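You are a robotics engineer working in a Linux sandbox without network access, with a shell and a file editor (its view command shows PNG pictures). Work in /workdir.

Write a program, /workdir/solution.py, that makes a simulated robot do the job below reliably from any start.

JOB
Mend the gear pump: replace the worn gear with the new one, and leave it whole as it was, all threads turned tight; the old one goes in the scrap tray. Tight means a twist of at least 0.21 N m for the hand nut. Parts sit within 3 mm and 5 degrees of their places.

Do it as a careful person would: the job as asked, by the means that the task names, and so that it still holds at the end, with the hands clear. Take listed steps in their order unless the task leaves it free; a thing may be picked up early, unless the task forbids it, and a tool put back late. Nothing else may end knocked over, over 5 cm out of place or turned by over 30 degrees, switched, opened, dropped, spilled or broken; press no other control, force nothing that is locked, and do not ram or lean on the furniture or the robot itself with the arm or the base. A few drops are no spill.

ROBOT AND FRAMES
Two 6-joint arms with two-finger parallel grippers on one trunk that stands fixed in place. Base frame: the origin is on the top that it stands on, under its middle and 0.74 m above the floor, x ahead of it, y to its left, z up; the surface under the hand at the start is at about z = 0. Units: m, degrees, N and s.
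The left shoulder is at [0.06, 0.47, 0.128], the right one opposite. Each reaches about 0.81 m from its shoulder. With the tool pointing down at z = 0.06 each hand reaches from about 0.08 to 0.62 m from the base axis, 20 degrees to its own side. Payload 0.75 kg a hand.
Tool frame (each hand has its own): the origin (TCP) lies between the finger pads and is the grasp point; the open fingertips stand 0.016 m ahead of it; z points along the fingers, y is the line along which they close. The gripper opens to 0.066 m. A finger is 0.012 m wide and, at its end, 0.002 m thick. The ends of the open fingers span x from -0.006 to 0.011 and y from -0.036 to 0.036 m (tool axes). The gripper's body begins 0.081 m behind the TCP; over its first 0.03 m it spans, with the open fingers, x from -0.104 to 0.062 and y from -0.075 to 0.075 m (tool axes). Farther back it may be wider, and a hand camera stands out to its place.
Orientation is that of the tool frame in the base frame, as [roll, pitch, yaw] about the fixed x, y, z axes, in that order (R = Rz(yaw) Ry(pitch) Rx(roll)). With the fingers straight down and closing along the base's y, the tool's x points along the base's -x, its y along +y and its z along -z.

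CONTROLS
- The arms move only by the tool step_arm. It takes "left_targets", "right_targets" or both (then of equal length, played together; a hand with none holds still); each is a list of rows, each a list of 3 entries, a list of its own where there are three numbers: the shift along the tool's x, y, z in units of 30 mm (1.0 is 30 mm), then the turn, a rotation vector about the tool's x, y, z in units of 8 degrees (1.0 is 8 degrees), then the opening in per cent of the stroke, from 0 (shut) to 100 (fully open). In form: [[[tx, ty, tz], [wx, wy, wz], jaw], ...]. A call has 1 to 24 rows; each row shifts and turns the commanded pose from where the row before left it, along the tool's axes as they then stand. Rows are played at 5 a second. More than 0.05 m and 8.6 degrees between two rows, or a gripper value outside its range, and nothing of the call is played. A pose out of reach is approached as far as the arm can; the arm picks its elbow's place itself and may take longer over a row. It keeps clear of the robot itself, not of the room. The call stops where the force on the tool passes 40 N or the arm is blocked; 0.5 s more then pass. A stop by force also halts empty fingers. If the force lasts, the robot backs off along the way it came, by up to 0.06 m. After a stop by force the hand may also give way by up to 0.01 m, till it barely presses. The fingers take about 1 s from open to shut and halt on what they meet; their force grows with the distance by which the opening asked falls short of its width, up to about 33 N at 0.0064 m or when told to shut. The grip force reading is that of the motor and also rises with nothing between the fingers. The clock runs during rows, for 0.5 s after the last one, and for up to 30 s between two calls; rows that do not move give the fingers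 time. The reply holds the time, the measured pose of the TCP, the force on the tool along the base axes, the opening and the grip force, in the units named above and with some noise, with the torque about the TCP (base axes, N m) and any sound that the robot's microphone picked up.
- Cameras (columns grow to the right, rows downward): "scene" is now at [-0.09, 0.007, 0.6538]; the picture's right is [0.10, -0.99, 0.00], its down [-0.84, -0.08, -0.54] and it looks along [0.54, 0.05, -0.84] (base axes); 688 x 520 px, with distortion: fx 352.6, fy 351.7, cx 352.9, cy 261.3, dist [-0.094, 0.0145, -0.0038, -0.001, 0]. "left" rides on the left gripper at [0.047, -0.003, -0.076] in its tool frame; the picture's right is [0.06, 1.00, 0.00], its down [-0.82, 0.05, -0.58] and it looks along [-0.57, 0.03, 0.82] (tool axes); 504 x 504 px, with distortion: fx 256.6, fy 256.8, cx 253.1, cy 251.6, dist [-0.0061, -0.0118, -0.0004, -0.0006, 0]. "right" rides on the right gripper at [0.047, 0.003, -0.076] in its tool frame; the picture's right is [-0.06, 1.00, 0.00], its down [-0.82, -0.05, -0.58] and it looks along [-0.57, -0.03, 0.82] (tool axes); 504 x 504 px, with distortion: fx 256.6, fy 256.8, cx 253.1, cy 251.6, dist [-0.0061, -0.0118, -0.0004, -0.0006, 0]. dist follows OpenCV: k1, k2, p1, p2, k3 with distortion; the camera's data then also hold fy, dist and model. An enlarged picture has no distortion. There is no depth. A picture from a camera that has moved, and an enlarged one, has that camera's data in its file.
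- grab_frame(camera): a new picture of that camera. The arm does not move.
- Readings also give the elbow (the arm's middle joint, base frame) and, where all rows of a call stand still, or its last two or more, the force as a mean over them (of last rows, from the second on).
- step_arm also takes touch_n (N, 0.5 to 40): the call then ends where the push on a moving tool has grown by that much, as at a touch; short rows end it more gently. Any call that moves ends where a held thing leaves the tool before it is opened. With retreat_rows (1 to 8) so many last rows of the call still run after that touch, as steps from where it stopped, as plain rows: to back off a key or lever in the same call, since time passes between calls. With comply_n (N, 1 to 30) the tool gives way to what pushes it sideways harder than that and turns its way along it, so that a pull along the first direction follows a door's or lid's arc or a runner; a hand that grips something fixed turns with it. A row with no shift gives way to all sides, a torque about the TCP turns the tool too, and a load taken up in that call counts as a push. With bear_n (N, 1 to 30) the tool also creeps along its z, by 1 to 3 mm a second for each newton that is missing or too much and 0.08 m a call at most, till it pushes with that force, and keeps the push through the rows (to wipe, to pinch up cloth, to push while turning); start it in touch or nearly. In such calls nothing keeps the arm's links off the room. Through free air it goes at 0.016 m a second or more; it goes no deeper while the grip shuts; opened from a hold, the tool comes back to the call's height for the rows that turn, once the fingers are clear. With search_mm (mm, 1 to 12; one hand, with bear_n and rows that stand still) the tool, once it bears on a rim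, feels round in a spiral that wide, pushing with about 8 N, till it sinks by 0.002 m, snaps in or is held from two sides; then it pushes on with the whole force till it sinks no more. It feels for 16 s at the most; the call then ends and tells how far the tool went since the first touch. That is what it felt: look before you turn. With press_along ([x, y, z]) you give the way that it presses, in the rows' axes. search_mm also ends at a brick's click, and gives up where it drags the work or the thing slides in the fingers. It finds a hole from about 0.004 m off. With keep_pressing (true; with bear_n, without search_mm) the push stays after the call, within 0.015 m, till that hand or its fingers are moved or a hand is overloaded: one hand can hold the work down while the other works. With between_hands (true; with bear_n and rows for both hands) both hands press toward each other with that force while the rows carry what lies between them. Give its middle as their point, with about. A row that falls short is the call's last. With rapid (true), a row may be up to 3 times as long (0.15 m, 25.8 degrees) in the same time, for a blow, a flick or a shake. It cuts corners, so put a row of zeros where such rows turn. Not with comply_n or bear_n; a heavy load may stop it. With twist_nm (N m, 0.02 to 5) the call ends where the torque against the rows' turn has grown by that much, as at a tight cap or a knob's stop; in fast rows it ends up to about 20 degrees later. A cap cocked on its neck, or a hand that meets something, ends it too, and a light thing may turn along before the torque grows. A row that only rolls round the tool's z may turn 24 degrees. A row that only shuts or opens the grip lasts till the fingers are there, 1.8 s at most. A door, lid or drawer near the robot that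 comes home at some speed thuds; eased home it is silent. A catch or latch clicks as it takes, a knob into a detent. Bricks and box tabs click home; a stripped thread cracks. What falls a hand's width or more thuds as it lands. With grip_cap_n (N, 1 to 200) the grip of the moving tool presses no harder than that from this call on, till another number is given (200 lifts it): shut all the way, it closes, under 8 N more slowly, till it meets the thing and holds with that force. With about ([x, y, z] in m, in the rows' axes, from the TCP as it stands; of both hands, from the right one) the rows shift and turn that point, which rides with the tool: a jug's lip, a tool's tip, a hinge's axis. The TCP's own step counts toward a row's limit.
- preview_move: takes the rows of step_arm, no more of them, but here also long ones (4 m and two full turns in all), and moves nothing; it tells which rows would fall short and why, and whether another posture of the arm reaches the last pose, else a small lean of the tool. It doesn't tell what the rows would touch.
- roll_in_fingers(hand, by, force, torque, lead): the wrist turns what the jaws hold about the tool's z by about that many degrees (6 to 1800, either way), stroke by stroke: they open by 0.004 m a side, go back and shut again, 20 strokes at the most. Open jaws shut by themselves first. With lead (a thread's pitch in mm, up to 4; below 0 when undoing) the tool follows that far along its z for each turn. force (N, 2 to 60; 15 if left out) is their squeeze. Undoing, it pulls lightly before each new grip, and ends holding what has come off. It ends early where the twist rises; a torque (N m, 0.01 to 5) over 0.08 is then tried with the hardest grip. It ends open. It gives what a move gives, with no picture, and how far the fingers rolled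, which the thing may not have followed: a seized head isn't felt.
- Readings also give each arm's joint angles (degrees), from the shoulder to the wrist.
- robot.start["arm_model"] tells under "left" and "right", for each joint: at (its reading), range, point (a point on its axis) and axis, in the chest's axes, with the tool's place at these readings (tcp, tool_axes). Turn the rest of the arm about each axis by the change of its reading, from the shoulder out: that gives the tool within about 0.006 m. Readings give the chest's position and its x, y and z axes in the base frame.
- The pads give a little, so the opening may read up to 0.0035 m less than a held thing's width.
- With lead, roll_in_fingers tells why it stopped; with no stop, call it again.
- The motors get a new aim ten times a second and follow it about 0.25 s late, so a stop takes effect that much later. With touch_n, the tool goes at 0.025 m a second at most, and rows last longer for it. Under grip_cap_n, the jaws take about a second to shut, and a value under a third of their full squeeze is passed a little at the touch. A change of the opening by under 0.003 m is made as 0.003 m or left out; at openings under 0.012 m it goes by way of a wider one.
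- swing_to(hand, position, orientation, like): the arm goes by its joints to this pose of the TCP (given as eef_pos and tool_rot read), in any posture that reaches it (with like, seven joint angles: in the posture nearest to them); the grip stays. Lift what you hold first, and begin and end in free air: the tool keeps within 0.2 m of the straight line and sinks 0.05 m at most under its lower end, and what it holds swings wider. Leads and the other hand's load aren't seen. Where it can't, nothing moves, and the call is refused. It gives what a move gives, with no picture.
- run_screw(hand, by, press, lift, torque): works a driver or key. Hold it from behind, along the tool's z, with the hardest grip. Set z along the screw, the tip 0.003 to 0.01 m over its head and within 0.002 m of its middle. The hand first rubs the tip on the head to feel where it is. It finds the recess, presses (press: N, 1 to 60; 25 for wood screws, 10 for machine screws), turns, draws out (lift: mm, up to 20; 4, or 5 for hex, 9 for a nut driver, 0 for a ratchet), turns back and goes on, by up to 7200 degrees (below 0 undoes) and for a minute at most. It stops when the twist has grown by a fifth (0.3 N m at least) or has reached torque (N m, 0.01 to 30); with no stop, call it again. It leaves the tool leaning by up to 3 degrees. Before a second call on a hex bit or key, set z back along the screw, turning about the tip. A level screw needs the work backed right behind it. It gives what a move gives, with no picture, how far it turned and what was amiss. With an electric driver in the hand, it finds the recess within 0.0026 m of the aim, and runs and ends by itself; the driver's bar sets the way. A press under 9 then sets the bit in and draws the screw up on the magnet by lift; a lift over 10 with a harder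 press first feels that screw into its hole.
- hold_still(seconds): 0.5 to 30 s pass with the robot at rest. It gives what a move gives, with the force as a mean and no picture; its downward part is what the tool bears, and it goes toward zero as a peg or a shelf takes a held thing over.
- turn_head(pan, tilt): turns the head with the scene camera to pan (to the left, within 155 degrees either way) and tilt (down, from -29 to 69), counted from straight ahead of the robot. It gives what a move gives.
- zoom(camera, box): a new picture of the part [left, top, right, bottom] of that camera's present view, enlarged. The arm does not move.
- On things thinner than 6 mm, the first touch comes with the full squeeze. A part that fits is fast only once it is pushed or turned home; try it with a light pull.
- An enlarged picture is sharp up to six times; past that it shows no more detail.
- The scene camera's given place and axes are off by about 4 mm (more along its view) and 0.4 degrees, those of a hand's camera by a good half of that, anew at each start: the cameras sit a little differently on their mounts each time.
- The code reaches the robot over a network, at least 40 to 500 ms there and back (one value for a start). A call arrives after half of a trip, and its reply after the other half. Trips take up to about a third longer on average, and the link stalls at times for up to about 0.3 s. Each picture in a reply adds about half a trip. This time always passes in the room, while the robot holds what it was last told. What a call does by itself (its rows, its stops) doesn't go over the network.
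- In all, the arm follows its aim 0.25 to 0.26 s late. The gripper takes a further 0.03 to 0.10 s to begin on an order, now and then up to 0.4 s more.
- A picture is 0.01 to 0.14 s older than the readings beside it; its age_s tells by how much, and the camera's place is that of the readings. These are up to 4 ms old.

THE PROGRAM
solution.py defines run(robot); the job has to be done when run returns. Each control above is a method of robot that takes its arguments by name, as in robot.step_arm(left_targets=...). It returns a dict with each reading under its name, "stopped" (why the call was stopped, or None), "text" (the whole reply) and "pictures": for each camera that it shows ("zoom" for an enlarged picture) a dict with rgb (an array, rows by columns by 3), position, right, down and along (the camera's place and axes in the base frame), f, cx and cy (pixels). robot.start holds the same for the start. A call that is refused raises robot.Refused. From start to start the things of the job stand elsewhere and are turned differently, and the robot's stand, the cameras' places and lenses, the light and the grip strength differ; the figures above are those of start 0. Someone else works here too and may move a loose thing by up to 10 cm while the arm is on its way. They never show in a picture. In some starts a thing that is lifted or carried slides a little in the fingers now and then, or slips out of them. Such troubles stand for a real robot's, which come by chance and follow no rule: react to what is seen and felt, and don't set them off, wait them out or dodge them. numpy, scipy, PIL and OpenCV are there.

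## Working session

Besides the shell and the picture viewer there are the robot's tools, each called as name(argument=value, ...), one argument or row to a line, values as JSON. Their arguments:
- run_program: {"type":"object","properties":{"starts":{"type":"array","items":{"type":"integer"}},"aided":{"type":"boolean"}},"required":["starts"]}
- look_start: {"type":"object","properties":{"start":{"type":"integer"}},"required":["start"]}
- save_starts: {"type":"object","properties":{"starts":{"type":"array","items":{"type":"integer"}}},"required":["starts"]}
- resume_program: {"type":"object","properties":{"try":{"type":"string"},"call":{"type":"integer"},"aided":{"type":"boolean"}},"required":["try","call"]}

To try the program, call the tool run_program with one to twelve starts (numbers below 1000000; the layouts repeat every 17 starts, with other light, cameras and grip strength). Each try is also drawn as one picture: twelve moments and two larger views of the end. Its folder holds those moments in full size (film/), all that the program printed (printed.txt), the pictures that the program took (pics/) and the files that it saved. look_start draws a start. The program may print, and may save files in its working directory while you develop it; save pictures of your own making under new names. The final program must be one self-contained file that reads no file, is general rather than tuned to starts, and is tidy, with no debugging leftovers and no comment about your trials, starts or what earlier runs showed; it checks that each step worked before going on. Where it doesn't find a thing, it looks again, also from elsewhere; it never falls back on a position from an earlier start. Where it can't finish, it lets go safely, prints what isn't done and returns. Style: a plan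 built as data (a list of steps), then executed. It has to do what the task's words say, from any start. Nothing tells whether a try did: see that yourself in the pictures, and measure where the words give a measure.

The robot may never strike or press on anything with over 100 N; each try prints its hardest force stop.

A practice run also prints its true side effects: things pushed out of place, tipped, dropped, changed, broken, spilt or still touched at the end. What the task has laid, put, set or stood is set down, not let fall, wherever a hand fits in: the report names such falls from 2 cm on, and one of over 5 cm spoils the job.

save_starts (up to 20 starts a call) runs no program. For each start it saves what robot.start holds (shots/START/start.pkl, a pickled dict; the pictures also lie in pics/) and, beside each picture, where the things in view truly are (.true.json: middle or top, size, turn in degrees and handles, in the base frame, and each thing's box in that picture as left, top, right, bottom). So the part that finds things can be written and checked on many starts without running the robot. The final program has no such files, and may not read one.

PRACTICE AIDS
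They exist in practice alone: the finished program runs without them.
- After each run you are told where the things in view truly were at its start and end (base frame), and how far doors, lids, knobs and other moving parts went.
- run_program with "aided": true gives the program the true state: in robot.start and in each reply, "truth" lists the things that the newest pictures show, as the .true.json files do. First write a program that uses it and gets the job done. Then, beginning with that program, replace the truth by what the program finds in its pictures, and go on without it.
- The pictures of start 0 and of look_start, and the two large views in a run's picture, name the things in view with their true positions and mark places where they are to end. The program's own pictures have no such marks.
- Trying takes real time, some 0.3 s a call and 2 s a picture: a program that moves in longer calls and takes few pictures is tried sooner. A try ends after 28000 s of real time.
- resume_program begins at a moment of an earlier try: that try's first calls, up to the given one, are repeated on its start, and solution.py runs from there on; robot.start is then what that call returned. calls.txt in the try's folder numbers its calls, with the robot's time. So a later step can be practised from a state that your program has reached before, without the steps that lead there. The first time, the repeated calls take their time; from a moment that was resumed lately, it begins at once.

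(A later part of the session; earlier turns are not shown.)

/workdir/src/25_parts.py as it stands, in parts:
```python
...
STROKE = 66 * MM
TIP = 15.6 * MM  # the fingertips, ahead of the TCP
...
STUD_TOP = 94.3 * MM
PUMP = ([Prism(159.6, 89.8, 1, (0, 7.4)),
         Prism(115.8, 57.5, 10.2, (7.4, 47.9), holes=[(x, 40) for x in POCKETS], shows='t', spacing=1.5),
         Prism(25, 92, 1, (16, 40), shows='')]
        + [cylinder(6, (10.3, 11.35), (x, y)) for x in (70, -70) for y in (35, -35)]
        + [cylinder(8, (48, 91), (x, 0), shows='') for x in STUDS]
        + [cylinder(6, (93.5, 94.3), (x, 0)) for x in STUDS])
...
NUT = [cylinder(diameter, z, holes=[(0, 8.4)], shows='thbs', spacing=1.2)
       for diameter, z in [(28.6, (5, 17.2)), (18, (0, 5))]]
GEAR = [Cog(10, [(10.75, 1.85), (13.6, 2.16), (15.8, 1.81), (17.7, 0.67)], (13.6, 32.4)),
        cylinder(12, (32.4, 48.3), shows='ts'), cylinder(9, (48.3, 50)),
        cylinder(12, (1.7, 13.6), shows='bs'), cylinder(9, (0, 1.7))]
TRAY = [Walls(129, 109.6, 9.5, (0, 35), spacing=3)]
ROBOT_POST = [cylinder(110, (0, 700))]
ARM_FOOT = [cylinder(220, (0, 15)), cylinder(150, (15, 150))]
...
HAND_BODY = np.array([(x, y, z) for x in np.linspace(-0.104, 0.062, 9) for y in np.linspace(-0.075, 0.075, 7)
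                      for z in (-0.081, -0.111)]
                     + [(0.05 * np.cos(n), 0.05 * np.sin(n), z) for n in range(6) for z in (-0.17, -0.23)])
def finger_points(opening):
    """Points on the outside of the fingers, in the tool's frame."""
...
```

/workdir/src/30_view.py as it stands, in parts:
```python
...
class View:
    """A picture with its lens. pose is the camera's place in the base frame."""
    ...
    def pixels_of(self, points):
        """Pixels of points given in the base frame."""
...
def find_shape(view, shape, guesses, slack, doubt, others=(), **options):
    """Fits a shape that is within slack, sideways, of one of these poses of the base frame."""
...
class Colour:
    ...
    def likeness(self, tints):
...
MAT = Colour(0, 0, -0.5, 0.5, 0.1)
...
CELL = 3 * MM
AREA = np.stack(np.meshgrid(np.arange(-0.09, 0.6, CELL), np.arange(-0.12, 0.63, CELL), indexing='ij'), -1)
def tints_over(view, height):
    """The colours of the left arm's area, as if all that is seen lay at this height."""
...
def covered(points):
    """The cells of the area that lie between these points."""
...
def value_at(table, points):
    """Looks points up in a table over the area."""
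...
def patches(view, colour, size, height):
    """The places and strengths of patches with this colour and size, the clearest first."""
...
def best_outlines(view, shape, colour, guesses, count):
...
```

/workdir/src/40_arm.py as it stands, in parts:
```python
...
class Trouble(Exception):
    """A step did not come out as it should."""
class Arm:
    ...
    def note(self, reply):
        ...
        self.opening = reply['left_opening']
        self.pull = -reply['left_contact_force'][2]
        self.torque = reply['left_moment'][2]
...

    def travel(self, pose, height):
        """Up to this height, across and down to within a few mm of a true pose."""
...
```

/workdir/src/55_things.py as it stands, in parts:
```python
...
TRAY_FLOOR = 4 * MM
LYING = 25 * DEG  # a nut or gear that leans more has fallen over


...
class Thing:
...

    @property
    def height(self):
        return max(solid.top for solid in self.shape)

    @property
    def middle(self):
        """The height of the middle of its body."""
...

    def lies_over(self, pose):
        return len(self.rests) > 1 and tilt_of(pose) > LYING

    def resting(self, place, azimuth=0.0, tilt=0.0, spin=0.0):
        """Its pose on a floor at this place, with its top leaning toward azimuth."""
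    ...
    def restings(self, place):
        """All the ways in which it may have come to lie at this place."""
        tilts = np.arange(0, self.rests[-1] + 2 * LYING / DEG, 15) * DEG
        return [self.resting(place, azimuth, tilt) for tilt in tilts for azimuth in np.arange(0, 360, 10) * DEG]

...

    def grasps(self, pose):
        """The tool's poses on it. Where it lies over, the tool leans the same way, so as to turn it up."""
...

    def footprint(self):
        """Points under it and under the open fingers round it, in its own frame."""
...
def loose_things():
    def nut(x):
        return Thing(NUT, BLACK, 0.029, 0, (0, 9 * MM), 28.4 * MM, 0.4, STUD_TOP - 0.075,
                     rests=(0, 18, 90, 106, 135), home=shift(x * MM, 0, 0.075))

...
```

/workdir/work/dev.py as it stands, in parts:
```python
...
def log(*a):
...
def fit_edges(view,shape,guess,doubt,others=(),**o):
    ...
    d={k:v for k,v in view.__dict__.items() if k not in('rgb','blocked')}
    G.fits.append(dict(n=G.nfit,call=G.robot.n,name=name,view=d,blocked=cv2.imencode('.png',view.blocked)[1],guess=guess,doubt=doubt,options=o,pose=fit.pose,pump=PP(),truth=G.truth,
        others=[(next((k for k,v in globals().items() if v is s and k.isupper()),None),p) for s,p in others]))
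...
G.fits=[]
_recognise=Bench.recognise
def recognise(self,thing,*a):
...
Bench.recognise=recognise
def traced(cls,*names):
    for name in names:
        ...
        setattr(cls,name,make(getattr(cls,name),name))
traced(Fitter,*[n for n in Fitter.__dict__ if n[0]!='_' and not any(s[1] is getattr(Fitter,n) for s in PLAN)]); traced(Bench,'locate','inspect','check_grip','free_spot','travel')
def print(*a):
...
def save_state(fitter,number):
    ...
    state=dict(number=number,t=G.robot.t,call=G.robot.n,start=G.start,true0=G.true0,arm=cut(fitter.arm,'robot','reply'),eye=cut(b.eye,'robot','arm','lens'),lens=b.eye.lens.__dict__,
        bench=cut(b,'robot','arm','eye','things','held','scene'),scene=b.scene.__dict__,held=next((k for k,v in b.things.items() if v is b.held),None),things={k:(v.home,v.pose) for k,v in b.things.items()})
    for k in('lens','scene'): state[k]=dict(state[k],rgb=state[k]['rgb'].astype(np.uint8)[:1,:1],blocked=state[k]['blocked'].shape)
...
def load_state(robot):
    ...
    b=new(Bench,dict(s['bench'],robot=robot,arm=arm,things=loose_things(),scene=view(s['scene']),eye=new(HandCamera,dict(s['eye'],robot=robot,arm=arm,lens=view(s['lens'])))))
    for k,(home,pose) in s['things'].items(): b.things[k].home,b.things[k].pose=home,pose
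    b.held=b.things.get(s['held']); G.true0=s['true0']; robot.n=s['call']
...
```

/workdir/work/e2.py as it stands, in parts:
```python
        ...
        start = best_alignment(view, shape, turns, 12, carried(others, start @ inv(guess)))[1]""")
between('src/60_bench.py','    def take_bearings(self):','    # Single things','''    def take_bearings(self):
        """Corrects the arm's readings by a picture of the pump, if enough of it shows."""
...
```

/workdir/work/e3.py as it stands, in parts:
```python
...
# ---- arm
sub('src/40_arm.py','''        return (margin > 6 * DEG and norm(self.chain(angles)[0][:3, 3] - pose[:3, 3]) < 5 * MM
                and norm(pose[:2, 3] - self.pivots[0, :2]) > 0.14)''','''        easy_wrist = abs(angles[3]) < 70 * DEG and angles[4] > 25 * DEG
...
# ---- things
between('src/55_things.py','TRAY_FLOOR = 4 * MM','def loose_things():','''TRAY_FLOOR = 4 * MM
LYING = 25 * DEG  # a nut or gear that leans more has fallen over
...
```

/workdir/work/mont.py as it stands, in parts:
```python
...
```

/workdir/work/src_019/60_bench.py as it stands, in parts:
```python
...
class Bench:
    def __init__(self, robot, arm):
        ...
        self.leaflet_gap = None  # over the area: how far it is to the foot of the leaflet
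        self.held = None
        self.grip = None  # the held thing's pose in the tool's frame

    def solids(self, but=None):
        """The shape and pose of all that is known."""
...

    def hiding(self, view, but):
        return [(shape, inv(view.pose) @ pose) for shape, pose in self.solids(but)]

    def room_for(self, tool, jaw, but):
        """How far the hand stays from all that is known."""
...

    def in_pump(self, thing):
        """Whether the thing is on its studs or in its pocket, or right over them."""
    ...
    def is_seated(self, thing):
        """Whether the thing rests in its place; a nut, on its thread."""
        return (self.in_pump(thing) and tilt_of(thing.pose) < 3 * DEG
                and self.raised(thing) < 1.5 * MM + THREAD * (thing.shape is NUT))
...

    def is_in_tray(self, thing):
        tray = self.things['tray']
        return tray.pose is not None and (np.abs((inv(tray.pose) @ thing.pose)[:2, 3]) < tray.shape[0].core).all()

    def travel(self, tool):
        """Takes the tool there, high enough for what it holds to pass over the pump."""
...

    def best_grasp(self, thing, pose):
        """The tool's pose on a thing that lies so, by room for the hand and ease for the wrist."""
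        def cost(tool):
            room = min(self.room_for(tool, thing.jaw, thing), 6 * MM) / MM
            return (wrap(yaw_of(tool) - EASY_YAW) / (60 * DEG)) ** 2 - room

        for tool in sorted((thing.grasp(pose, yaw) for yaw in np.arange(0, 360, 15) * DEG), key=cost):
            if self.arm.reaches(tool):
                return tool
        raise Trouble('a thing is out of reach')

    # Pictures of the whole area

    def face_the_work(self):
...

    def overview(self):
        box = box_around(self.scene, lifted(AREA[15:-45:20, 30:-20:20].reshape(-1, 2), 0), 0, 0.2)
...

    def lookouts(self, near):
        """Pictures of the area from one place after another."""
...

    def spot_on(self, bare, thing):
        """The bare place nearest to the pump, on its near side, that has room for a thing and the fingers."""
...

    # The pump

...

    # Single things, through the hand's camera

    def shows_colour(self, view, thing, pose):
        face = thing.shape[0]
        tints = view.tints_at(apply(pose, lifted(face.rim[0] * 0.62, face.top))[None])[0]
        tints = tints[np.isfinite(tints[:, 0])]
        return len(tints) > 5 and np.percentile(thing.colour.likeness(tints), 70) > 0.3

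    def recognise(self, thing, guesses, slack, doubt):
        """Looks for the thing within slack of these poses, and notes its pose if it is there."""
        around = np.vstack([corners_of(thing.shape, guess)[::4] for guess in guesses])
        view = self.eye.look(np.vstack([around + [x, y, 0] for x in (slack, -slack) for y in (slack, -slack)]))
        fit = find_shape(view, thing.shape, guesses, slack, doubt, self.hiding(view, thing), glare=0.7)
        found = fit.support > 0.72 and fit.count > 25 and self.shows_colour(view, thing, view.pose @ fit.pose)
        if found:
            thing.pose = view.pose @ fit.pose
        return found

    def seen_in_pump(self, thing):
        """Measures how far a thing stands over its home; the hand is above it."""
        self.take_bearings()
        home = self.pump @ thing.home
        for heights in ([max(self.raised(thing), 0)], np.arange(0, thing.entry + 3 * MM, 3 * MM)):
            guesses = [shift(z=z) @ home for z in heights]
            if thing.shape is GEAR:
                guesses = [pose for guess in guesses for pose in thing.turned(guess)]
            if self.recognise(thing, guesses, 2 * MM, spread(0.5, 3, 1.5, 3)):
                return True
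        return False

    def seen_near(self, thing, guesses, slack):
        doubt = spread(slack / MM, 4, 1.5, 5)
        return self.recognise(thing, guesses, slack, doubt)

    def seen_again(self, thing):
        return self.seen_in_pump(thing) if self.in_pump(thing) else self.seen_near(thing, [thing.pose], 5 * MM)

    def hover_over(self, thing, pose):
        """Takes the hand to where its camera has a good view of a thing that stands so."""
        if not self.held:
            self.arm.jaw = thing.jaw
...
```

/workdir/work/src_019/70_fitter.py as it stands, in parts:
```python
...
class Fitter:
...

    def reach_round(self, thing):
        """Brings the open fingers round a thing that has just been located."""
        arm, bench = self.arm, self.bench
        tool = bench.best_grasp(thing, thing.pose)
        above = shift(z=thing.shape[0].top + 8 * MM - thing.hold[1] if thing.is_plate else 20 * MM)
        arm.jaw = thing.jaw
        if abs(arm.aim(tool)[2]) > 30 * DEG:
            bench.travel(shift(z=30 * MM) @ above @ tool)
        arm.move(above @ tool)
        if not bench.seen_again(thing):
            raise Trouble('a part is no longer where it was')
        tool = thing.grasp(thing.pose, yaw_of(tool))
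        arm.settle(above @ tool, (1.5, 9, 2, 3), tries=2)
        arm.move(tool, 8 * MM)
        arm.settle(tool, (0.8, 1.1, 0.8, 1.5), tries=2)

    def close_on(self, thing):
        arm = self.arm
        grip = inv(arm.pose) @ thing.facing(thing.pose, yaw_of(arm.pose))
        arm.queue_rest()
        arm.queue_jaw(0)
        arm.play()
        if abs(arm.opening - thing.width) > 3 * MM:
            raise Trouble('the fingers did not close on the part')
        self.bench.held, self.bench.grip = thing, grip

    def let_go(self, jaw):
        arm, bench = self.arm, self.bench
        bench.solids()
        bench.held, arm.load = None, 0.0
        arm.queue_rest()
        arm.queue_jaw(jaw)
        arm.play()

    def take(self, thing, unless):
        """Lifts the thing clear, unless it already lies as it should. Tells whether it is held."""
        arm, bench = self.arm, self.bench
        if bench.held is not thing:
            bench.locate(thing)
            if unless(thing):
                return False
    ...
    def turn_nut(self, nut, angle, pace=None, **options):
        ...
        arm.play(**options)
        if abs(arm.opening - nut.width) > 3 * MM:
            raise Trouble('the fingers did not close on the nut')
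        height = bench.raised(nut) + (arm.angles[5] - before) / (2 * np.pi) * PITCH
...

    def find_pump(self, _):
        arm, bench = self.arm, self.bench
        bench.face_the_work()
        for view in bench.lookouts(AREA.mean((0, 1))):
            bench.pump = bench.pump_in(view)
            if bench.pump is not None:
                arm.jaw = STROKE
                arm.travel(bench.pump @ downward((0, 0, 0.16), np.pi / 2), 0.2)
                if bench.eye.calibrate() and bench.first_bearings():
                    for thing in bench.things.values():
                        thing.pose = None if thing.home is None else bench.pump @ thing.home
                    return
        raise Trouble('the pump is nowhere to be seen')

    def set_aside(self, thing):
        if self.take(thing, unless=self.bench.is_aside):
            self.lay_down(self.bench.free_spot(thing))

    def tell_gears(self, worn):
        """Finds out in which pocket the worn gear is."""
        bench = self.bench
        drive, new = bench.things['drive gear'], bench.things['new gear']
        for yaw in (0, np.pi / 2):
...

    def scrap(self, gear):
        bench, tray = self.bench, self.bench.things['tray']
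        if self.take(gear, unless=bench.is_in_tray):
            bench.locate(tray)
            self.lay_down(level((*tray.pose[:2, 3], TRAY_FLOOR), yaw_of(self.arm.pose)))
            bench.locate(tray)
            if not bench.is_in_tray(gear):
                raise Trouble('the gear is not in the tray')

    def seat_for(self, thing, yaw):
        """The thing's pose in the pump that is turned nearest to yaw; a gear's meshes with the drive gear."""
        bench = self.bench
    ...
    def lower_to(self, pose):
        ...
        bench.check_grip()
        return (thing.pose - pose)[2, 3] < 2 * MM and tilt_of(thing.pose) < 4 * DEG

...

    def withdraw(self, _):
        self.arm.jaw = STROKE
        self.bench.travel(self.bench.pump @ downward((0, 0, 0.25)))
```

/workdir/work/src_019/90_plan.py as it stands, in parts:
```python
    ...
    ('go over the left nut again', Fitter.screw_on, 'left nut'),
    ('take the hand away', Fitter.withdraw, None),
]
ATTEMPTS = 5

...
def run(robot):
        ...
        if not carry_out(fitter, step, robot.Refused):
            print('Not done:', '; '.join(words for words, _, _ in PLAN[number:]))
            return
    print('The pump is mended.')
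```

```bash
cd /workdir; cat > work/e4.py <<'E'
from sub import *
sub('src/55_things.py','rests=(0, 18, 90, 106, 135)','rests=(0, 18, 90, 106)')
sub('src/55_things.py','''        tilts = np.arange(0, self.rests[-1] + 2 * LYING / DEG, 15) * DEG
''','''        tilts = np.arange(0, 181 if self.topples else 31, 15) * DEG
''')
sub('src/55_things.py','''    @property
    def span(self):''','''    @property
    def topples(self):
        return len(self.rests) > 1

    @property
    def span(self):''')
sub('src/55_things.py','return len(self.rests) > 1 and tilt_of(pose) > LYING','return self.topples and tilt_of(pose) > LYING')
B='src/60_bench.py'
sub(B,'''        self.held = None
        self.grip = None''','''        self.bare = None  # over the area: where there was nothing but the mat at the last overview
        self.held = None
        self.grip = None''')
between(B,'    def room_for(self','    def in_pump','''    def relief(self, but):
        """How high the floor is over the area: the mat, or the top of what is known."""
        heights = np.zeros(AREA.shape[:2])
        for shape, pose in self.solids(but):
            for solid in shape if not self.held or pose is not self.held.pose else []:
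                corners = corners_of([solid], pose)
                top = TRAY_FLOOR if shape is TRAY else corners[:, 2].max()
                heights = np.maximum(heights, top * covered(corners))
        return heights

    def room_for(self, tool, jaw, but):
        """How far the hand stays from all that is known, and its body from all that may be there."""
        robot = [(ROBOT_POST, np.eye(4)), (ARM_FOOT, shift(*self.arm.pivots[0, :2]))]
        body = apply(tool, HAND_BODY)
        hand = np.vstack([body, apply(tool, finger_points(jaw))])
        leaflet = value_at(self.leaflet_gap, hand) + LEAFLET_LEAN * hand[:, 2] - 10 * MM
        below = body[:, 2] - np.where(value_at(self.bare, body), 10 * MM, 35 * MM)
        return min(clearance(hand, self.solids(but) + robot), leaflet.min(), below.min())

    def grips(self, thing):
        return abs(self.arm.opening - thing.span) < 3.5 * MM

''')
sub(B,'tilt_of(thing.pose) < 3 * DEG','tilt_of(thing.pose) < 4 * DEG')
between(B,'    def best_grasp','    # Pictures of the whole','''    def best_grasp(self, thing, pose):
        """The tool's pose on a thing that lies so, by room for the hand and ease for the wrist."""
        def cost(tool):
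            room = min(self.room_for(tool, thing.jaw, thing), 8 * MM) / MM
            askew = np.pi - tilt_of(inv(pose) @ tool)
            return (wrap(yaw_of(tool) - EASY_YAW) / (90 * DEG)) ** 2 + askew / (5 * DEG) * thing.fallen - room

        for tool in sorted(thing.grasps(pose), key=cost):
            if self.arm.reaches(tool):
                return tool
        raise Trouble('a thing is out of reach')

''')
between(B,'    def overview(self):','    def lookouts','''    def look_down(self, at):
        """The scene camera's picture, enlarged on these points."""
        box = box_around(self.scene, at, 0, 1 / 6)
        return View(self.robot.zoom(camera='scene', box=box)['pictures']['zoom'], self.scene.mat)

    def overview(self):
        """A picture of the whole area. A place is bare if the mat shows at it and through the air above it."""
        view = self.look_down(lifted(AREA[15:-45:20, 30:-20:20].reshape(-1, 2), 0))
        self.bare = np.all([ndimage.median_filter(MAT.likeness(tints_over(view, z * MM)), 3) > 0.25
                            for z in (0, 14, 28)], 0)
        return view

''')
between(B,'    def spot_on(self','    # The pump','''    def spots_on(self, bare, thing):
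        """The bare places and turns that have room for a thing and the fingers, nearest to the pump first."""
        room = ndimage.distance_transform_edt(np.pad(bare, 1))[1:-1, 1:-1] * CELL
        stride = 7 if thing.fallen else 2
        places = AREA[::stride, ::stride].reshape(-1, 2)
        places = places[(places[:, 0] < self.pump[0, 3] + 0.03) & (norm(places - self.arm.pivots[0, :2]) > 0.2)]
        yaws = np.arange(-60, 300, 30) if thing.fallen else np.array([90, 60, 120, 30, 150] if thing.is_plate else [90])
        options = []
        for yaw in yaws * DEG:
            least = value_at(room, places[:, None] + apply(turn(z=yaw), thing.footprint())[:, :2]).min(1)
            cost = norm(places - self.pump[:2, 3]) - 8 * np.minimum(least, 20 * MM) + 0.02 * abs(yaw - np.pi / 2)
            options += [(cost[n], *places[n], yaw) for n in np.flatnonzero(least > 5 * MM)]
        return [((x, y, 0), yaw) for _, x, y, yaw in sorted(options)]

    def spot_for(self, bare, thing, grip):
        """The best pose on a bare place that the hand can give a thing with this grip, as upright as may be."""
        back = -inv(grip)[:2, 2]
        spin = np.pi - np.arctan2(back[1], back[0]) if thing.fallen else 0
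        spots = self.spots_on(bare, thing)
        for tilt in np.array(thing.rests) * DEG:
            for place, yaw in spots:
                pose = thing.resting(place, yaw, tilt, spin)
                tool = pose @ inv(grip)
                if apply(tool, HAND_BODY)[:, 2].min() < 18 * MM:
                    break
                if self.room_for(tool, thing.jaw + 8 * MM, thing) > 8 * MM and self.arm.reaches(tool):
                    return pose

    def free_spot(self):
        """A pose on the mat for the held thing, which leaves room for the plates that are still to come off."""
        self.overview()
        bare = self.bare.copy()
        for shape, pose in self.solids(self.held):
            bare &= ~covered(corners_of(shape, pose))
        plates = [thing for thing in self.things.values() if thing.is_plate and self.in_pump(thing)]
        spare = bare.copy()
        for plate in [] if self.held.is_plate else plates:
            spot = self.spot_for(spare, plate, inv(plate.grasp(np.eye(4), 0)))
            if spot is not None:
                spare &= ~covered(apply(spot, plate.footprint()))
        for places in (spare, bare):
            spot = self.spot_for(places, self.held, self.grip)
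            if spot is not None:
                return spot
        raise Trouble('there is no free place on the mat')

''')
between(B,'    # Single things',None,'''    # Single things

    def surroundings(self, thing, poses, slack):
        """Points round a thing that is within slack of one of these poses."""
        corners = np.vstack([corners_of(thing.shape, pose)[::4] for pose in poses])
        return np.vstack([corners + [x, y, 0] for x in (slack, -slack) for y in (slack, -slack)])

    def shows_colour(self, view, thing, pose):
        body = thing.shape[0]
        face = lifted(body.rim[0] * 0.62, thing.middle + (body.top - thing.middle) * pose[2, 2])
        tints = view.tints(view.pixels_of(apply(pose, face))[None])[0]
        tints = tints[np.isfinite(tints[:, 0])]
        return len(tints) > 5 and np.percentile(thing.colour.likeness(tints), 70) > 0.3

    def accept(self, view, thing, fit):
        """Notes the thing's pose if this fit shows it, and not its twin."""
        pose = view.pose @ fit.pose
        twins = [other for shape, other in self.solids(thing) if shape is thing.shape]
        found = (fit.support > 0.68 and fit.count > 25 and self.shows_colour(view, thing, pose)
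                 and all(norm((twin - pose)[:3, 3]) > 15 * MM for twin in twins))
        if found:
            thing.pose = pose
        return found

    def recognise(self, thing, guesses, slack, doubt):
        """Looks for the thing within slack of these poses, through the hand's camera."""
        view = self.eye.look(self.surroundings(thing, guesses, slack))
        return self.accept(view, thing, find_shape(view, thing.shape, guesses, slack, doubt,
                                                   self.hiding(view, thing), glare=0.7))

    def identify(self, view, thing, place):
        """Looks in a picture for the thing, lying any way at about this place."""
        others, fits = self.hiding(view, thing), []
        guesses = best_outlines(view, thing.shape, thing.colour, thing.restings(place), 6 if thing.topples else 1)
        for guess in guesses:
            fits.append(find_shape(view, thing.shape, thing.turned(guess), 4 * MM, spread(6, 6, 8, 8), others,
                                   glare=0.7, reaches=(8, 8, 5, 5, 3, 2, 1.5)))
        return self.accept(view, thing, max(fits, key=lambda fit: fit.support * fit.count ** 0.25))

    def seen_in_pump(self, thing):
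        """Measures how far a thing stands over its home; the hand is above it."""
        self.take_bearings()
        home = self.pump @ thing.home
        for heights in ([np.clip(self.raised(thing), 0, thing.entry)], np.arange(0, thing.entry + 3 * MM, 3 * MM)):
            guesses = [shift(z=z) @ home for z in heights]
            if thing.shape is GEAR:
                guesses = [pose for guess in guesses for pose in thing.turned(guess)]
            if self.recognise(thing, guesses, 2 * MM, spread(0.5, 3, 1.5, 3)):
                return True
        return False

    def seen_near(self, thing, slack):
        return self.recognise(thing, thing.turned(thing.pose), slack, spread(slack / MM, 4, 1.5, 5))

    def seen_again(self, thing):
        return self.in_pump(thing) and self.seen_in_pump(thing) or self.seen_near(thing, 8 * MM)

    def hover_over(self, thing, pose):
        """Takes the hand to where its camera has a good view of a thing that stands so."""
        if not self.held:
            self.arm.jaw = thing.jaw
        rise = thing.height - thing.hold[1] + (0.11 if self.held or thing.shape is TRAY else 0.04)
        tool = self.best_grasp(thing, pose)
        self.travel(max((shift(z=rise + more) @ tool for more in np.arange(10) * 10 * MM),
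                        key=lambda tool: min(self.room_for(tool, STROKE, self.held), 10 * MM)))

    def unexplained(self, view, thing, near):
        """The places, each on its floor, of the patches in a picture that may be the thing; the likeliest first."""
        eye, relief, found = view.pose[:3, 3], self.relief(thing), []
        height = thing.shape[0].top * 0.7
        floors = np.arange(STUD_TOP, 0, -2 * MM)
        alike = [other for other in self.things.values()
                 if other.colour is thing.colour and other is not thing and other.pose is not None]
        for place, strength in patches(view, thing.colour, thing.size, height):
            ray = eye + np.outer((floors + height - eye[2]) / (height - eye[2]), np.r_[place, height] - eye)
            landed = value_at(relief, ray) > floors - 2 * MM
            for point in ray[landed & ~np.r_[False, landed[:-1]]]:
                if all(clearance(point[None], [(other.shape, other.pose)]) > 3 * MM for other in alike):
                    found.append((strength / (1 + (norm(point[:2] - near) / 0.15) ** 2), *point[:2]))
        places = np.array(sorted(found, reverse=True)).reshape(-1, 3)[:, 1:]
        places = places[(value_at(self.leaflet_gap, places) > 10 * MM) & (norm(places - near) < 0.32)]
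        return [place for place in np.column_stack([places, value_at(relief, places)])
                if self.arm.reaches(downward(place + [0, 0, 0.06], EASY_YAW))]

    def survey(self, thing):
        """Notes where the scene camera shows a thing, so that the hand keeps clear of it."""
        for place in self.unexplained(self.overview(), thing, self.pump[:2, 3])[:4]:
            view = self.look_down(self.surroundings(thing, [thing.resting(place)], 20 * MM))
            if self.identify(view, thing, place):
                return

    def revisit(self, thing):
        """Looks for the thing where it was last seen, or under where it was last held."""
        if self.in_pump(thing):
            self.hover_over(thing, self.pump @ thing.home @ shift(z=min(self.raised(thing), thing.entry)))
            return self.seen_in_pump(thing)
        self.hover_over(thing, thing.resting(self.place_under(thing), yaw_of(thing.pose)))
        return self.seen_near(thing, 10 * MM + thing.size / 5)

    def place_under(self, thing):
        middle = apply(thing.pose, [[0, 0, thing.middle]])
        return np.r_[middle[0, :2], value_at(self.relief(thing), middle)]

    def inspect(self, thing, place):
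        """Looks for the thing at about this place, however it lies."""
        if thing.home is not None and norm(place[:2] - (self.pump @ thing.home)[:2, 3]) < 25 * MM:
            thing.pose = self.pump @ thing.home
            if self.revisit(thing):
                return True
        pose = thing.resting(place, yaw_of(self.pump))
        self.hover_over(thing, pose)
        view = self.eye.look(self.surroundings(thing, thing.turned(pose), 25 * MM))
        return any(self.identify(view, thing, spot) for spot in self.unexplained(view, thing, place[:2])[:2] + [place])

    def search(self, thing):
        near, tried = (self.pump if thing.pose is None else thing.pose)[:2, 3], []
        for view in self.lookouts(near):
            for place in self.unexplained(view, thing, near)[:2]:
                if all(norm(place - earlier) > 10 * MM for earlier in tried):
                    tried.append(place)
                    if self.inspect(thing, place):
                        return True
        return False

    def locate(self, thing):
        """Ends with the hand over the thing and its pose freshly measured."""
        if thing.pose is None or not self.revisit(thing):
            if not self.search(thing):
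                raise Trouble('a part is nowhere to be seen')
        thing.fallen = thing.lies_over(thing.pose)

    def measure_grip(self):
        """Measures how the held thing sits in the fingers. Tells whether it could."""
        thing = self.held
        if not self.grips(thing):
            raise Trouble('the fingers hold nothing')
        tool, pivot = self.arm.pose, shift(z=TIP - 4 * MM)
        slides = [tool @ pivot @ turn(y=pitch * DEG) @ shift(z=z * MM) @ inv(pivot) @ self.grip
                  for pitch in range(-28, 29, 7) for z in (-3, 0, 3, 6)]
        tries = [([tool @ self.grip], 3 * MM, spread(1.5, 1, 2 if thing.period else 0.2, 3)),
                 (slides, 10 * MM, spread(6, 2, 4, 3))]
        if thing.fallen:
            tries[0] = (thing.turned(tool @ self.grip), 5 * MM, spread(4, 4, 4, 5))
        found = any(self.recognise(thing, *each) for each in tries)
        if found:
            self.grip = inv(self.arm.pose) @ thing.pose
        return found

    def check_grip(self):
        if not self.measure_grip():
            raise Trouble('the held part is not where it should be')
''')
E
work/py work/e4.py
```

```text
(no output)
```

```bash
cd /workdir; cat > work/e5.py <<'E'
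from sub import *
T='src/55_things.py'; B='src/60_bench.py'; F='src/70_fitter.py'
between(T,'    def grasps(self, pose):','    def footprint','''    def grasps_from_above(self, pose):
        return [self.grasp(pose, yaw) for yaw in YAWS]

    def grasps(self):
        """The tool's poses on it. If it has fallen, the tool leans the same way, so as to turn it up."""
        if not self.fallen:
            return self.grasps_from_above(self.pose)
        tilt, floor = tilt_of(self.pose), corners_of(self.shape, self.pose)[:, 2].min()
        tools = []
        for azimuth in YAWS if tilt > 165 * DEG else [np.arctan2(self.pose[1, 2], self.pose[0, 2])]:
            for yaw, most in [(0, 50 * DEG), (np.pi, 40 * DEG)]:
                for lean in np.linspace(0, most * min(tilt / (90 * DEG), 1), 6):
                    tool = level(self.centre, azimuth) @ turn(y=lean) @ downward((0, 0, TIP - 7 * MM), yaw)
                    tool = tool @ shift(x=-4 * MM)
                    tips = apply(tool, finger_points(self.jaw))[:, 2].min()
                    tools.append(shift(z=max(floor + 3 * MM - tips, 0)) @ tool)
        return tools

''')
sub(T,'''    def lies_over(self, pose):
        return self.topples and tilt_of(pose) > LYING

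''','')
sub(T,'''    @property
    def is_plate(self):''','''    @property
    def centre(self):
        return apply(self.pose, [0, 0, self.middle])

    @property
    def is_plate(self):''')
sub(T,'LYING = 25 * DEG  # a nut or gear that leans more has fallen over\n','FALLEN = 25 * DEG  # a nut or gear that leans more has fallen over\nYAWS = np.arange(0, 360, 15) * DEG\n')
between(B,'    def solids(self','    def hiding','''    def solids(self, *but):
        """The shape and pose of all that is known."""
        if self.held:
            self.held.pose = self.arm.pose @ self.grip
        return [(thing.shape, thing.pose) for thing in self.things.values()
                if thing not in but and thing.pose is not None] + [(PUMP, self.pump)] * (PUMP not in but)

''')
sub(B,'''        for shape, pose in self.solids(but):
            for solid in shape if not self.held or pose is not self.held.pose else []:''','''        for shape, pose in self.solids(but, self.held):
            for solid in shape:''')
sub(B,'return min(clearance(hand, self.solids(but) + robot), leaflet','return min(clearance(hand, self.solids(but, self.held) + robot), leaflet')
between(B,'    def is_in_tray','    def travel','''    def is_in_tray(self, thing):
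        tray = self.things['tray']
        return tray.pose is not None and (np.abs(apply(inv(tray.pose), thing.centre)[:2]) < tray.shape[0].core).all()

''')
between(B,'    def best_grasp','    # Pictures of the whole','''    def best_grasp(self, thing, tools):
        """The best of these poses of the tool on a thing, by room for the hand and ease for the wrist."""
        def cost(tool):
            room = min(self.room_for(tool, thing.jaw, thing), 8 * MM) / MM
            askew = np.pi - tilt_of(inv(thing.pose) @ tool) if thing.fallen else 0
            return (wrap(yaw_of(tool) - EASY_YAW) / (90 * DEG)) ** 2 + askew / (5 * DEG) - room

        for tool in sorted(tools, key=cost):
            if self.arm.reaches(tool):
                return tool
        raise Trouble('a thing is out of reach')

''')
sub(B,'for tilt in np.array(thing.rests) * DEG:','for tilt in np.array(thing.rests if thing.fallen else [0]) * DEG:')
between(B,'    def seen_near','    def hover_over','''    def seen_near(self, thing, guesses, slack):
        return self.recognise(thing, guesses, slack, spread(slack / MM, 4, 3 if thing.fallen else 1.5, 5))

    def seen_again(self, thing):
        return self.in_pump(thing) and self.seen_in_pump(thing) or self.seen_near(thing, [thing.pose], 8 * MM)

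''')
sub(B,'tool = self.best_grasp(thing, pose)','tool = self.best_grasp(thing, thing.grasps_from_above(pose))')
sub(B,'self.room_for(tool, STROKE, self.held), 10 * MM','self.room_for(tool, STROKE, thing), 10 * MM')
between(B,'    def survey(self','    def search','''    def take_stock(self):
        """Notes the pump's parts, and where the scene camera shows what else the hand must keep clear of."""
        for thing in self.things.values():
            thing.pose = None if thing.home is None else self.pump @ thing.home
        for thing in self.things['tray'], self.things['new gear']:
            for place in self.unexplained(self.overview(), thing, self.pump[:2, 3])[:4]:
                view = self.look_down(self.surroundings(thing, thing.turned(thing.resting(place)), 20 * MM))
                if self.identify(view, thing, place):
                    break

    def revisit(self, thing):
        """Looks for the thing where it was last seen, or under where it was last held."""
        if self.in_pump(thing):
            self.hover_over(thing, self.pump @ thing.home @ shift(z=min(self.raised(thing), thing.entry)))
            return self.seen_in_pump(thing)
        place = *thing.centre[:2], value_at(self.relief(thing), thing.centre[None])[0]
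        upright = thing.resting(place, yaw_of(thing.pose))
        self.hover_over(thing, upright)
        if thing.topples and tilt_of(thing.pose) > FALLEN:
            return self.inspect(thing, np.array(place))
        return self.seen_near(thing, thing.turned(upright), 10 * MM + thing.size / 5)

    def inspect(self, thing, place):
        """Looks from above for the thing at about this place, however it lies."""
        if thing.home is not None and norm(place[:2] - (self.pump @ thing.home)[:2, 3]) < 25 * MM:
            before, thing.pose = thing.pose, self.pump @ thing.home
            if self.revisit(thing):
                return True
            thing.pose = before
        upright = thing.resting(place, yaw_of(self.pump))
        self.hover_over(thing, upright)
        view = self.eye.look(self.surroundings(thing, thing.turned(upright), 25 * MM))
        return any(self.identify(view, thing, spot) for spot in self.unexplained(view, thing, place[:2])[:2] + [place])

''')
between(B,'    def locate(self','    def measure_grip','''    def locate(self, thing):
        """Ends with the hand over the thing and its pose freshly measured."""
        if not (thing.pose is not None and self.revisit(thing) or self.search(thing)):
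            raise Trouble('a part is nowhere to be seen')
        thing.fallen = thing.topples and tilt_of(thing.pose) > FALLEN

''')
sub(B,'''        if not self.grips(thing):
            raise Trouble('the fingers hold nothing')''','''        if not self.arm.holding:
            raise Trouble('the fingers hold nothing')''')
sub(B,'found = any(self.recognise(thing, *each) for each in tries)','found = self.grips(thing) and any(self.recognise(thing, *each) for each in tries)')
sub(B,'''        self.hover_over(thing, upright)
        if thing.topples and tilt_of(thing.pose) > FALLEN:
            return self.inspect(thing, np.array(place))
        return''','''        if thing.topples and tilt_of(thing.pose) > FALLEN:
            return self.inspect(thing, np.array(place))
        self.hover_over(thing, upright)
        return''')
sub('src/40_arm.py',"        self.pull = -reply","        self.holding = self.opening > 3 * MM and reply['left_grasp_force'] > 8\n        self.pull = -reply")
between(F,'    def reach_round','    # Nuts','''    def reach_round(self, thing):
        """Brings the open fingers round a thing that has just been located."""
        arm, bench = self.arm, self.bench
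        first = bench.best_grasp(thing, thing.grasps())
        above = shift(z=thing.shape[0].top + 6 * MM if thing.is_plate else 30 * MM if thing.fallen else 20 * MM)
        arm.jaw = thing.jaw
        if thing.fallen or abs(arm.aim(first)[2]) > 30 * DEG:
            bench.travel(shift(z=30 * MM) @ above @ first)
        arm.move(above @ first)
        if not bench.seen_again(thing):
            raise Trouble('a part is no longer where it was')
        tool = min(thing.grasps(), key=lambda tool: norm(to_twist(inv(first) @ tool)))
        arm.settle(above @ tool, (1.5, 9, 2, 3), tries=2)
        arm.move(tool, 8 * MM)
        arm.settle(tool, (0.8, 1.1, 0.8, 1.5), tries=2)

    def close_on(self, thing):
        arm, bench = self.arm, self.bench
        grip = inv(arm.pose) @ thing.facing(thing.pose, yaw_of(arm.pose))
        arm.queue_rest()
        arm.queue_jaw(0)
        arm.play()
        if not bench.grips(thing):
            raise Trouble('the fingers did not close on the part')
        bench.held, bench.grip = thing, grip

    def let_go(self, jaw):
        arm, bench = self.arm, self.bench
        bench.solids()
        bench.held, arm.load = None, 0.0
        arm.queue_rest()
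        arm.queue_jaw(min(jaw, STROKE))
        arm.play()

    def lift(self):
        """Lifts the held thing clear of the pump or of its floor."""
        arm, bench, thing = self.arm, self.bench, self.bench.held
        arm.load = thing.weight
        bench.solids()
        if bench.in_pump(thing):
            rise = thing.entry + 12 * MM - bench.raised(thing)
            axis = (bench.pump @ thing.home - thing.pose)[:2, 3].clip(-MM, MM) / 2
            arm.push(shift(*axis, max(rise, 0)) @ arm.pose, 5 * MM)
        else:
            arm.push(shift(z=20 * MM) @ arm.pose, 7 * MM)

    def take(self, thing, unless):
        """Lifts the thing with a good grip, unless it already lies as it should. Tells whether it is held.

        A thing that has fallen over, or sits badly in the fingers, is first stood on the mat.
        """
        bench = self.bench
        for _ in range(4):
            if bench.held is not thing:
                bench.locate(thing)
                if unless(thing):
                    return False
                self.reach_round(thing)
                if thing.shape is NUT and bench.is_seated(thing):
                    self.unscrew(thing)
                else:
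                    self.close_on(thing)
            self.lift()
            if bench.measure_grip() and not thing.fallen:
                return True
            self.lay_down(bench.free_spot())
        raise Trouble('a part cannot be given a good grip')

    def lay_down(self, pose):
        """Sets the held thing down in this pose and rises over it."""
        arm, bench, thing = self.arm, self.bench, self.bench.held
        bench.travel(shift(z=28 * MM) @ pose @ inv(bench.grip))
        sure = bench.measure_grip()
        tool = pose @ inv(bench.grip)
        arm.move(shift(z=(12 if sure else 24) * MM) @ tool, 7 * MM)
        arm.push(shift(z=-12 * MM) @ tool, 2.5 * MM, touch_n=8)
        self.let_go(thing.jaw + 8 * MM)
        arm.move(shift(z=thing.height - thing.hold[1] + 30 * MM) @ arm.pose, 15 * MM)

    def recover(self):
        """After a trouble: keeps a part that is still held, else opens the fingers and rises."""
        arm, thing = self.arm, self.bench.held
        arm.rows = []
        if not (thing and arm.holding):
            self.let_go(thing.jaw if thing else max(arm.opening + 6 * MM, arm.jaw))
            arm.push(shift(z=max(0.13 - arm.pose[2, 3], 0)) @ arm.pose, 15 * MM)

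''')
sub(F,"        if abs(arm.opening - nut.width) > 3 * MM:\n","        if not bench.grips(nut):\n")
between(F,'    def find_pump','    def tell_gears','''    def find_pump(self, _):
        arm, bench = self.arm, self.bench
        bench.face_the_work()
        for view in bench.lookouts(AREA.mean((0, 1))):
            bench.pump = bench.pump_in(view)
            if bench.pump is not None:
                bench.take_stock()
                arm.jaw = STROKE
                arm.travel(bench.pump @ downward((0, 0, 0.16), np.pi / 2), 0.2)
                if bench.eye.calibrate() and bench.first_bearings():
                    return
        raise Trouble('the pump is nowhere to be seen')

    def set_aside(self, thing):
        bench = self.bench
        if self.take(thing, unless=bench.is_aside):
            self.lay_down(bench.free_spot())
            bench.locate(thing)
            if not bench.is_aside(thing):
                raise Trouble('a part is still on the pump')

''')
between(F,'    def scrap','    def seat_for','''    def scrap(self, gear):
        bench, tray = self.bench, self.bench.things['tray']
        if self.take(gear, unless=bench.is_in_tray):
            bench.locate(tray)
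            self.lay_down(gear.resting((*tray.pose[:2, 3], TRAY_FLOOR), yaw_of(gear.pose)))
            bench.locate(gear)
        bench.locate(tray)
        if not bench.is_in_tray(gear):
            raise Trouble('the gear is not in the tray')

''')
between(F,'    def withdraw',None,'''    def withdraw(self, _):
        """Sets down what is still held, and lifts the open hand clear."""
        arm, bench = self.arm, self.bench
        self.recover()
        if bench.held:
            self.lift()
            self.lay_down(bench.free_spot())
        arm.jaw = STROKE
        arm.travel(downward((*arm.pose[:2, 3], 0.25), yaw_of(arm.pose)), 0.25)
''')
P='src/90_plan.py'
sub(P,"    ('take the hand away'","    ('see that the worn gear is still in the tray', Fitter.scrap, 'worn gear'),\n    ('take the hand away'")
sub(P,"ATTEMPTS = 5","ATTEMPTS = 6")
sub(P,'''            print('Not done:', '; '.join(words for words, _, _ in PLAN[number:]))
''','''            carry_out(fitter, PLAN[-1], robot.Refused)
            print('Not done:', '; '.join(words for words, _, _ in PLAN[number:-1] or [step]))
''')
D='work/dev.py'
between(D,'_recognise=Bench.recognise','def traced','''_accept=Bench.accept
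def accept(self,view,thing,fit):
    found=_accept(self,view,thing,fit); name=next(k for k,v in self.things.items() if v is thing)
    log('    recognise',name,found,'sup %.2f tilt %.0f'%(fit.support,tilt_of(view.pose@fit.pose)/DEG),'centre',apply(inv(PP())@view.pose@fit.pose,[0,0,thing.height/2])/MM); true_lines(name.split()[-1] if 'nut' in name else name); return found
Bench.accept=accept
_identify=Bench.identify
def identify(self,view,thing,place):
    log('  > identify',apply(inv(PP()),place)/MM,'first fit',G.nfit+1); G.place=(next(k for k,v in self.things.items() if v is thing),place)
    try: return _identify(self,view,thing,place)
    finally: G.place=None
G.place=None
Bench.identify=identify
''')
sub(D,"traced(Bench,'locate','inspect','check_grip','free_spot','travel')","traced(Bench,'locate','search','inspect','measure_grip','free_spot','travel')")
sub(D,"truth=G.truth,","truth=G.truth,place=G.place,")
sub(D,"things={k:(v.home,v.pose) for","things={k:(v.home,v.pose,v.fallen) for")
sub(D,"for k,(home,pose) in s['things'].items(): b.things[k].home,b.things[k].pose=home,pose","for k,(home,pose,fallen) in s['things'].items(): b.things[k].home,b.things[k].pose,b.things[k].fallen=home,pose,fallen")
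E
work/py work/e5.py; ./mk; cat work/j2.py; ls work/*.py | tr '\n' ' '
```

```text
1684 solution.py
ATTEMPTS=3
def job(fitter,first): steps(fitter,first,99)
work/ba.py work/dev.py work/dev_head.py work/dims.py work/e1.py work/e2.py work/e3.py work/e4.py work/e5.py work/fits.py work/j1.py work/j2.py work/j3.py work/lib.py work/mont.py work/regress.py work/show.py work/sub.py work/t1.py work/t10.py work/t11.py work/t12.py work/t2.py work/t20.py work/t21.py work/t22.py work/t23.py work/t24.py work/t25.py work/t26.py work/t27.py work/t28.py work/t3.py work/t4.py work/t5.py work/t6.py work/t7.py work/t8.py work/t9.py work/x1.py work/x2.py work/x3.py work/x4.py work/x5.py 
```

```bash
cd /workdir; cat > work/fake.py <<'E'
from lib import *
class Fake:
    Refused=KeyError
    def __init__(s,n): s.start=pickle.load(open('/workdir/shots/%d/start.pkl'%n,'rb'))
    def swing_to(s,**k): return s.start
def bench_for(n):
    r=Fake(n); f=Fitter(r); b=f.bench
    b.bare=np.ones(AREA.shape[:2],bool); b.leaflet_gap=np.ones(AREA.shape[:2]); return f,b
E
cat > work/t29.py <<'E'
from fake import *
import time
f0,b=bench_for(3); L=[];lab=[]
for run,n in [('018_1',56),('018_1',57),('019_15',52)]:
    v,f=fit_rec(run,n); b.pump=f['pump']; th=b.things['new gear']; th.pose=None
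    near=(v.pose@f['guess'])[:2,3]; t0=time.time()
    U=b.unexplained(v,th,near); print(U)
    G=best_outlines(v,th.shape,th.colour,th.restings(U[0]),6); t1=time.time()
    for g in G:
        fit=find_shape(v,th.shape,th.turned(g),4*MM,spread(6,6,8,8),[],glare=.7,reaches=(8,8,5,5,3,2,1.5))
        print('  ',show_pose(g),'->',show_pose(v.pose@fit.pose),'%.2f %d'%(fit.support,fit.count))
    print(b.identify(v,th,U[0]),t1-t0,time.time()-t1)
    L.append(draw(v,[(GEAR,inv(v.pose)@G[0])],1,(),v.raw,.8))
    if th.pose is not None: L.append(draw(v,[(GEAR,inv(v.pose)@th.pose)],1,(),v.raw,.8))
mont(L,'work/a.png',3)
E
work/py work/t29.py
```

```text
[array([0.38, 0.2 , 0.  ])]
   [380.19 172.92  13.58] yaw 100.0 tilt 75.0 [-0.17  0.95  0.26] -> [379.07 176.69  15.5 ] yaw 97.2 tilt 62.2 [-0.12  0.88  0.47] 0.89 282
   [371.93 217.79  25.48] yaw 100.0 tilt 105.0 [ 0.17 -0.95 -0.26] -> [373.44 217.54  37.29] yaw 97.0 tilt 116.4 [ 0.13 -0.89 -0.44] 0.90 274
   [379.55 174.57  31.53] yaw -80.0 tilt 120.0 [-0.15  0.85 -0.5 ] -> [379.6  172.78  30.63] yaw -77.9 tilt 106.0 [-0.12  0.95 -0.27] 0.48 80
   [372.73 214.45   8.53] yaw -80.0 tilt 60.0 [ 0.15 -0.85  0.5 ] -> [373.66 216.52  17.89] yaw -78.2 tilt 73.1 [ 0.13 -0.95  0.29] 0.52 86
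   [372.34 191.2    1.15] yaw 60.0 tilt 15.0 [0.13 0.22 0.97] -> [372.87 189.89  -4.32] yaw 59.1 tilt 10.5 [0.12 0.14 0.98] 0.43 103
   [375.89 202.53  49.45] yaw 100.0 tilt 165.0 [ 0.04 -0.25 -0.97] -> [376.8  199.5   47.55] yaw 97.0 tilt 169.2 [-0.03 -0.19 -0.98] 0.48 100
True 1.8328981399536133 4.568287372589111
[array([0.38, 0.2 , 0.  ])]
   [380.05 172.25  13.58] yaw 100.0 tilt 75.0 [-0.17  0.95  0.26] -> [379.   176.25  15.41] yaw 97.1 tilt 62.2 [-0.13  0.88  0.47] 0.88 280
   [371.81 217.32  25.48] yaw 100.0 tilt 105.0 [ 0.17 -0.95 -0.26] -> [373.32 217.07  37.  ] yaw 97.1 tilt 116.3 [ 0.13 -0.89 -0.44] 0.90 276
   [383.49 175.36  31.53] yaw -70.0 tilt 120.0 [-0.3   0.81 -0.5 ] -> [384.07 170.5   31.7 ] yaw -97.7 tilt 111.2 [-0.34  0.87 -0.36] 0.38 115
   [372.6  213.93   8.53] yaw -80.0 tilt 60.0 [ 0.15 -0.85  0.5 ] -> [373.49 215.77  17.03] yaw -77.6 tilt 72.4 [ 0.14 -0.94  0.3 ] 0.50 83
   [372.19 190.56   1.15] yaw 60.0 tilt 15.0 [0.13 0.22 0.97] -> [373.04 188.17  -6.27] yaw 58.8 tilt 11.1 [0.11 0.16 0.98] 0.40 97
   [378.3  201.67  49.45] yaw 60.0 tilt 165.0 [-0.13 -0.22 -0.97] -> [378.54 198.63  47.68] yaw 58.8 tilt 168.9 [-0.13 -0.14 -0.98] 0.46 100
True 1.6924238204956055 4.254357576370239
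[]Traceback (most recent call last):
  File "/workdir/work/t29.py", line 8, in <module>
    G=best_outlines(v,th.shape,th.colour,th.restings(U[0]),6); t1=time.time()
                                                     ~^^^
IndexError: list index out of range
```

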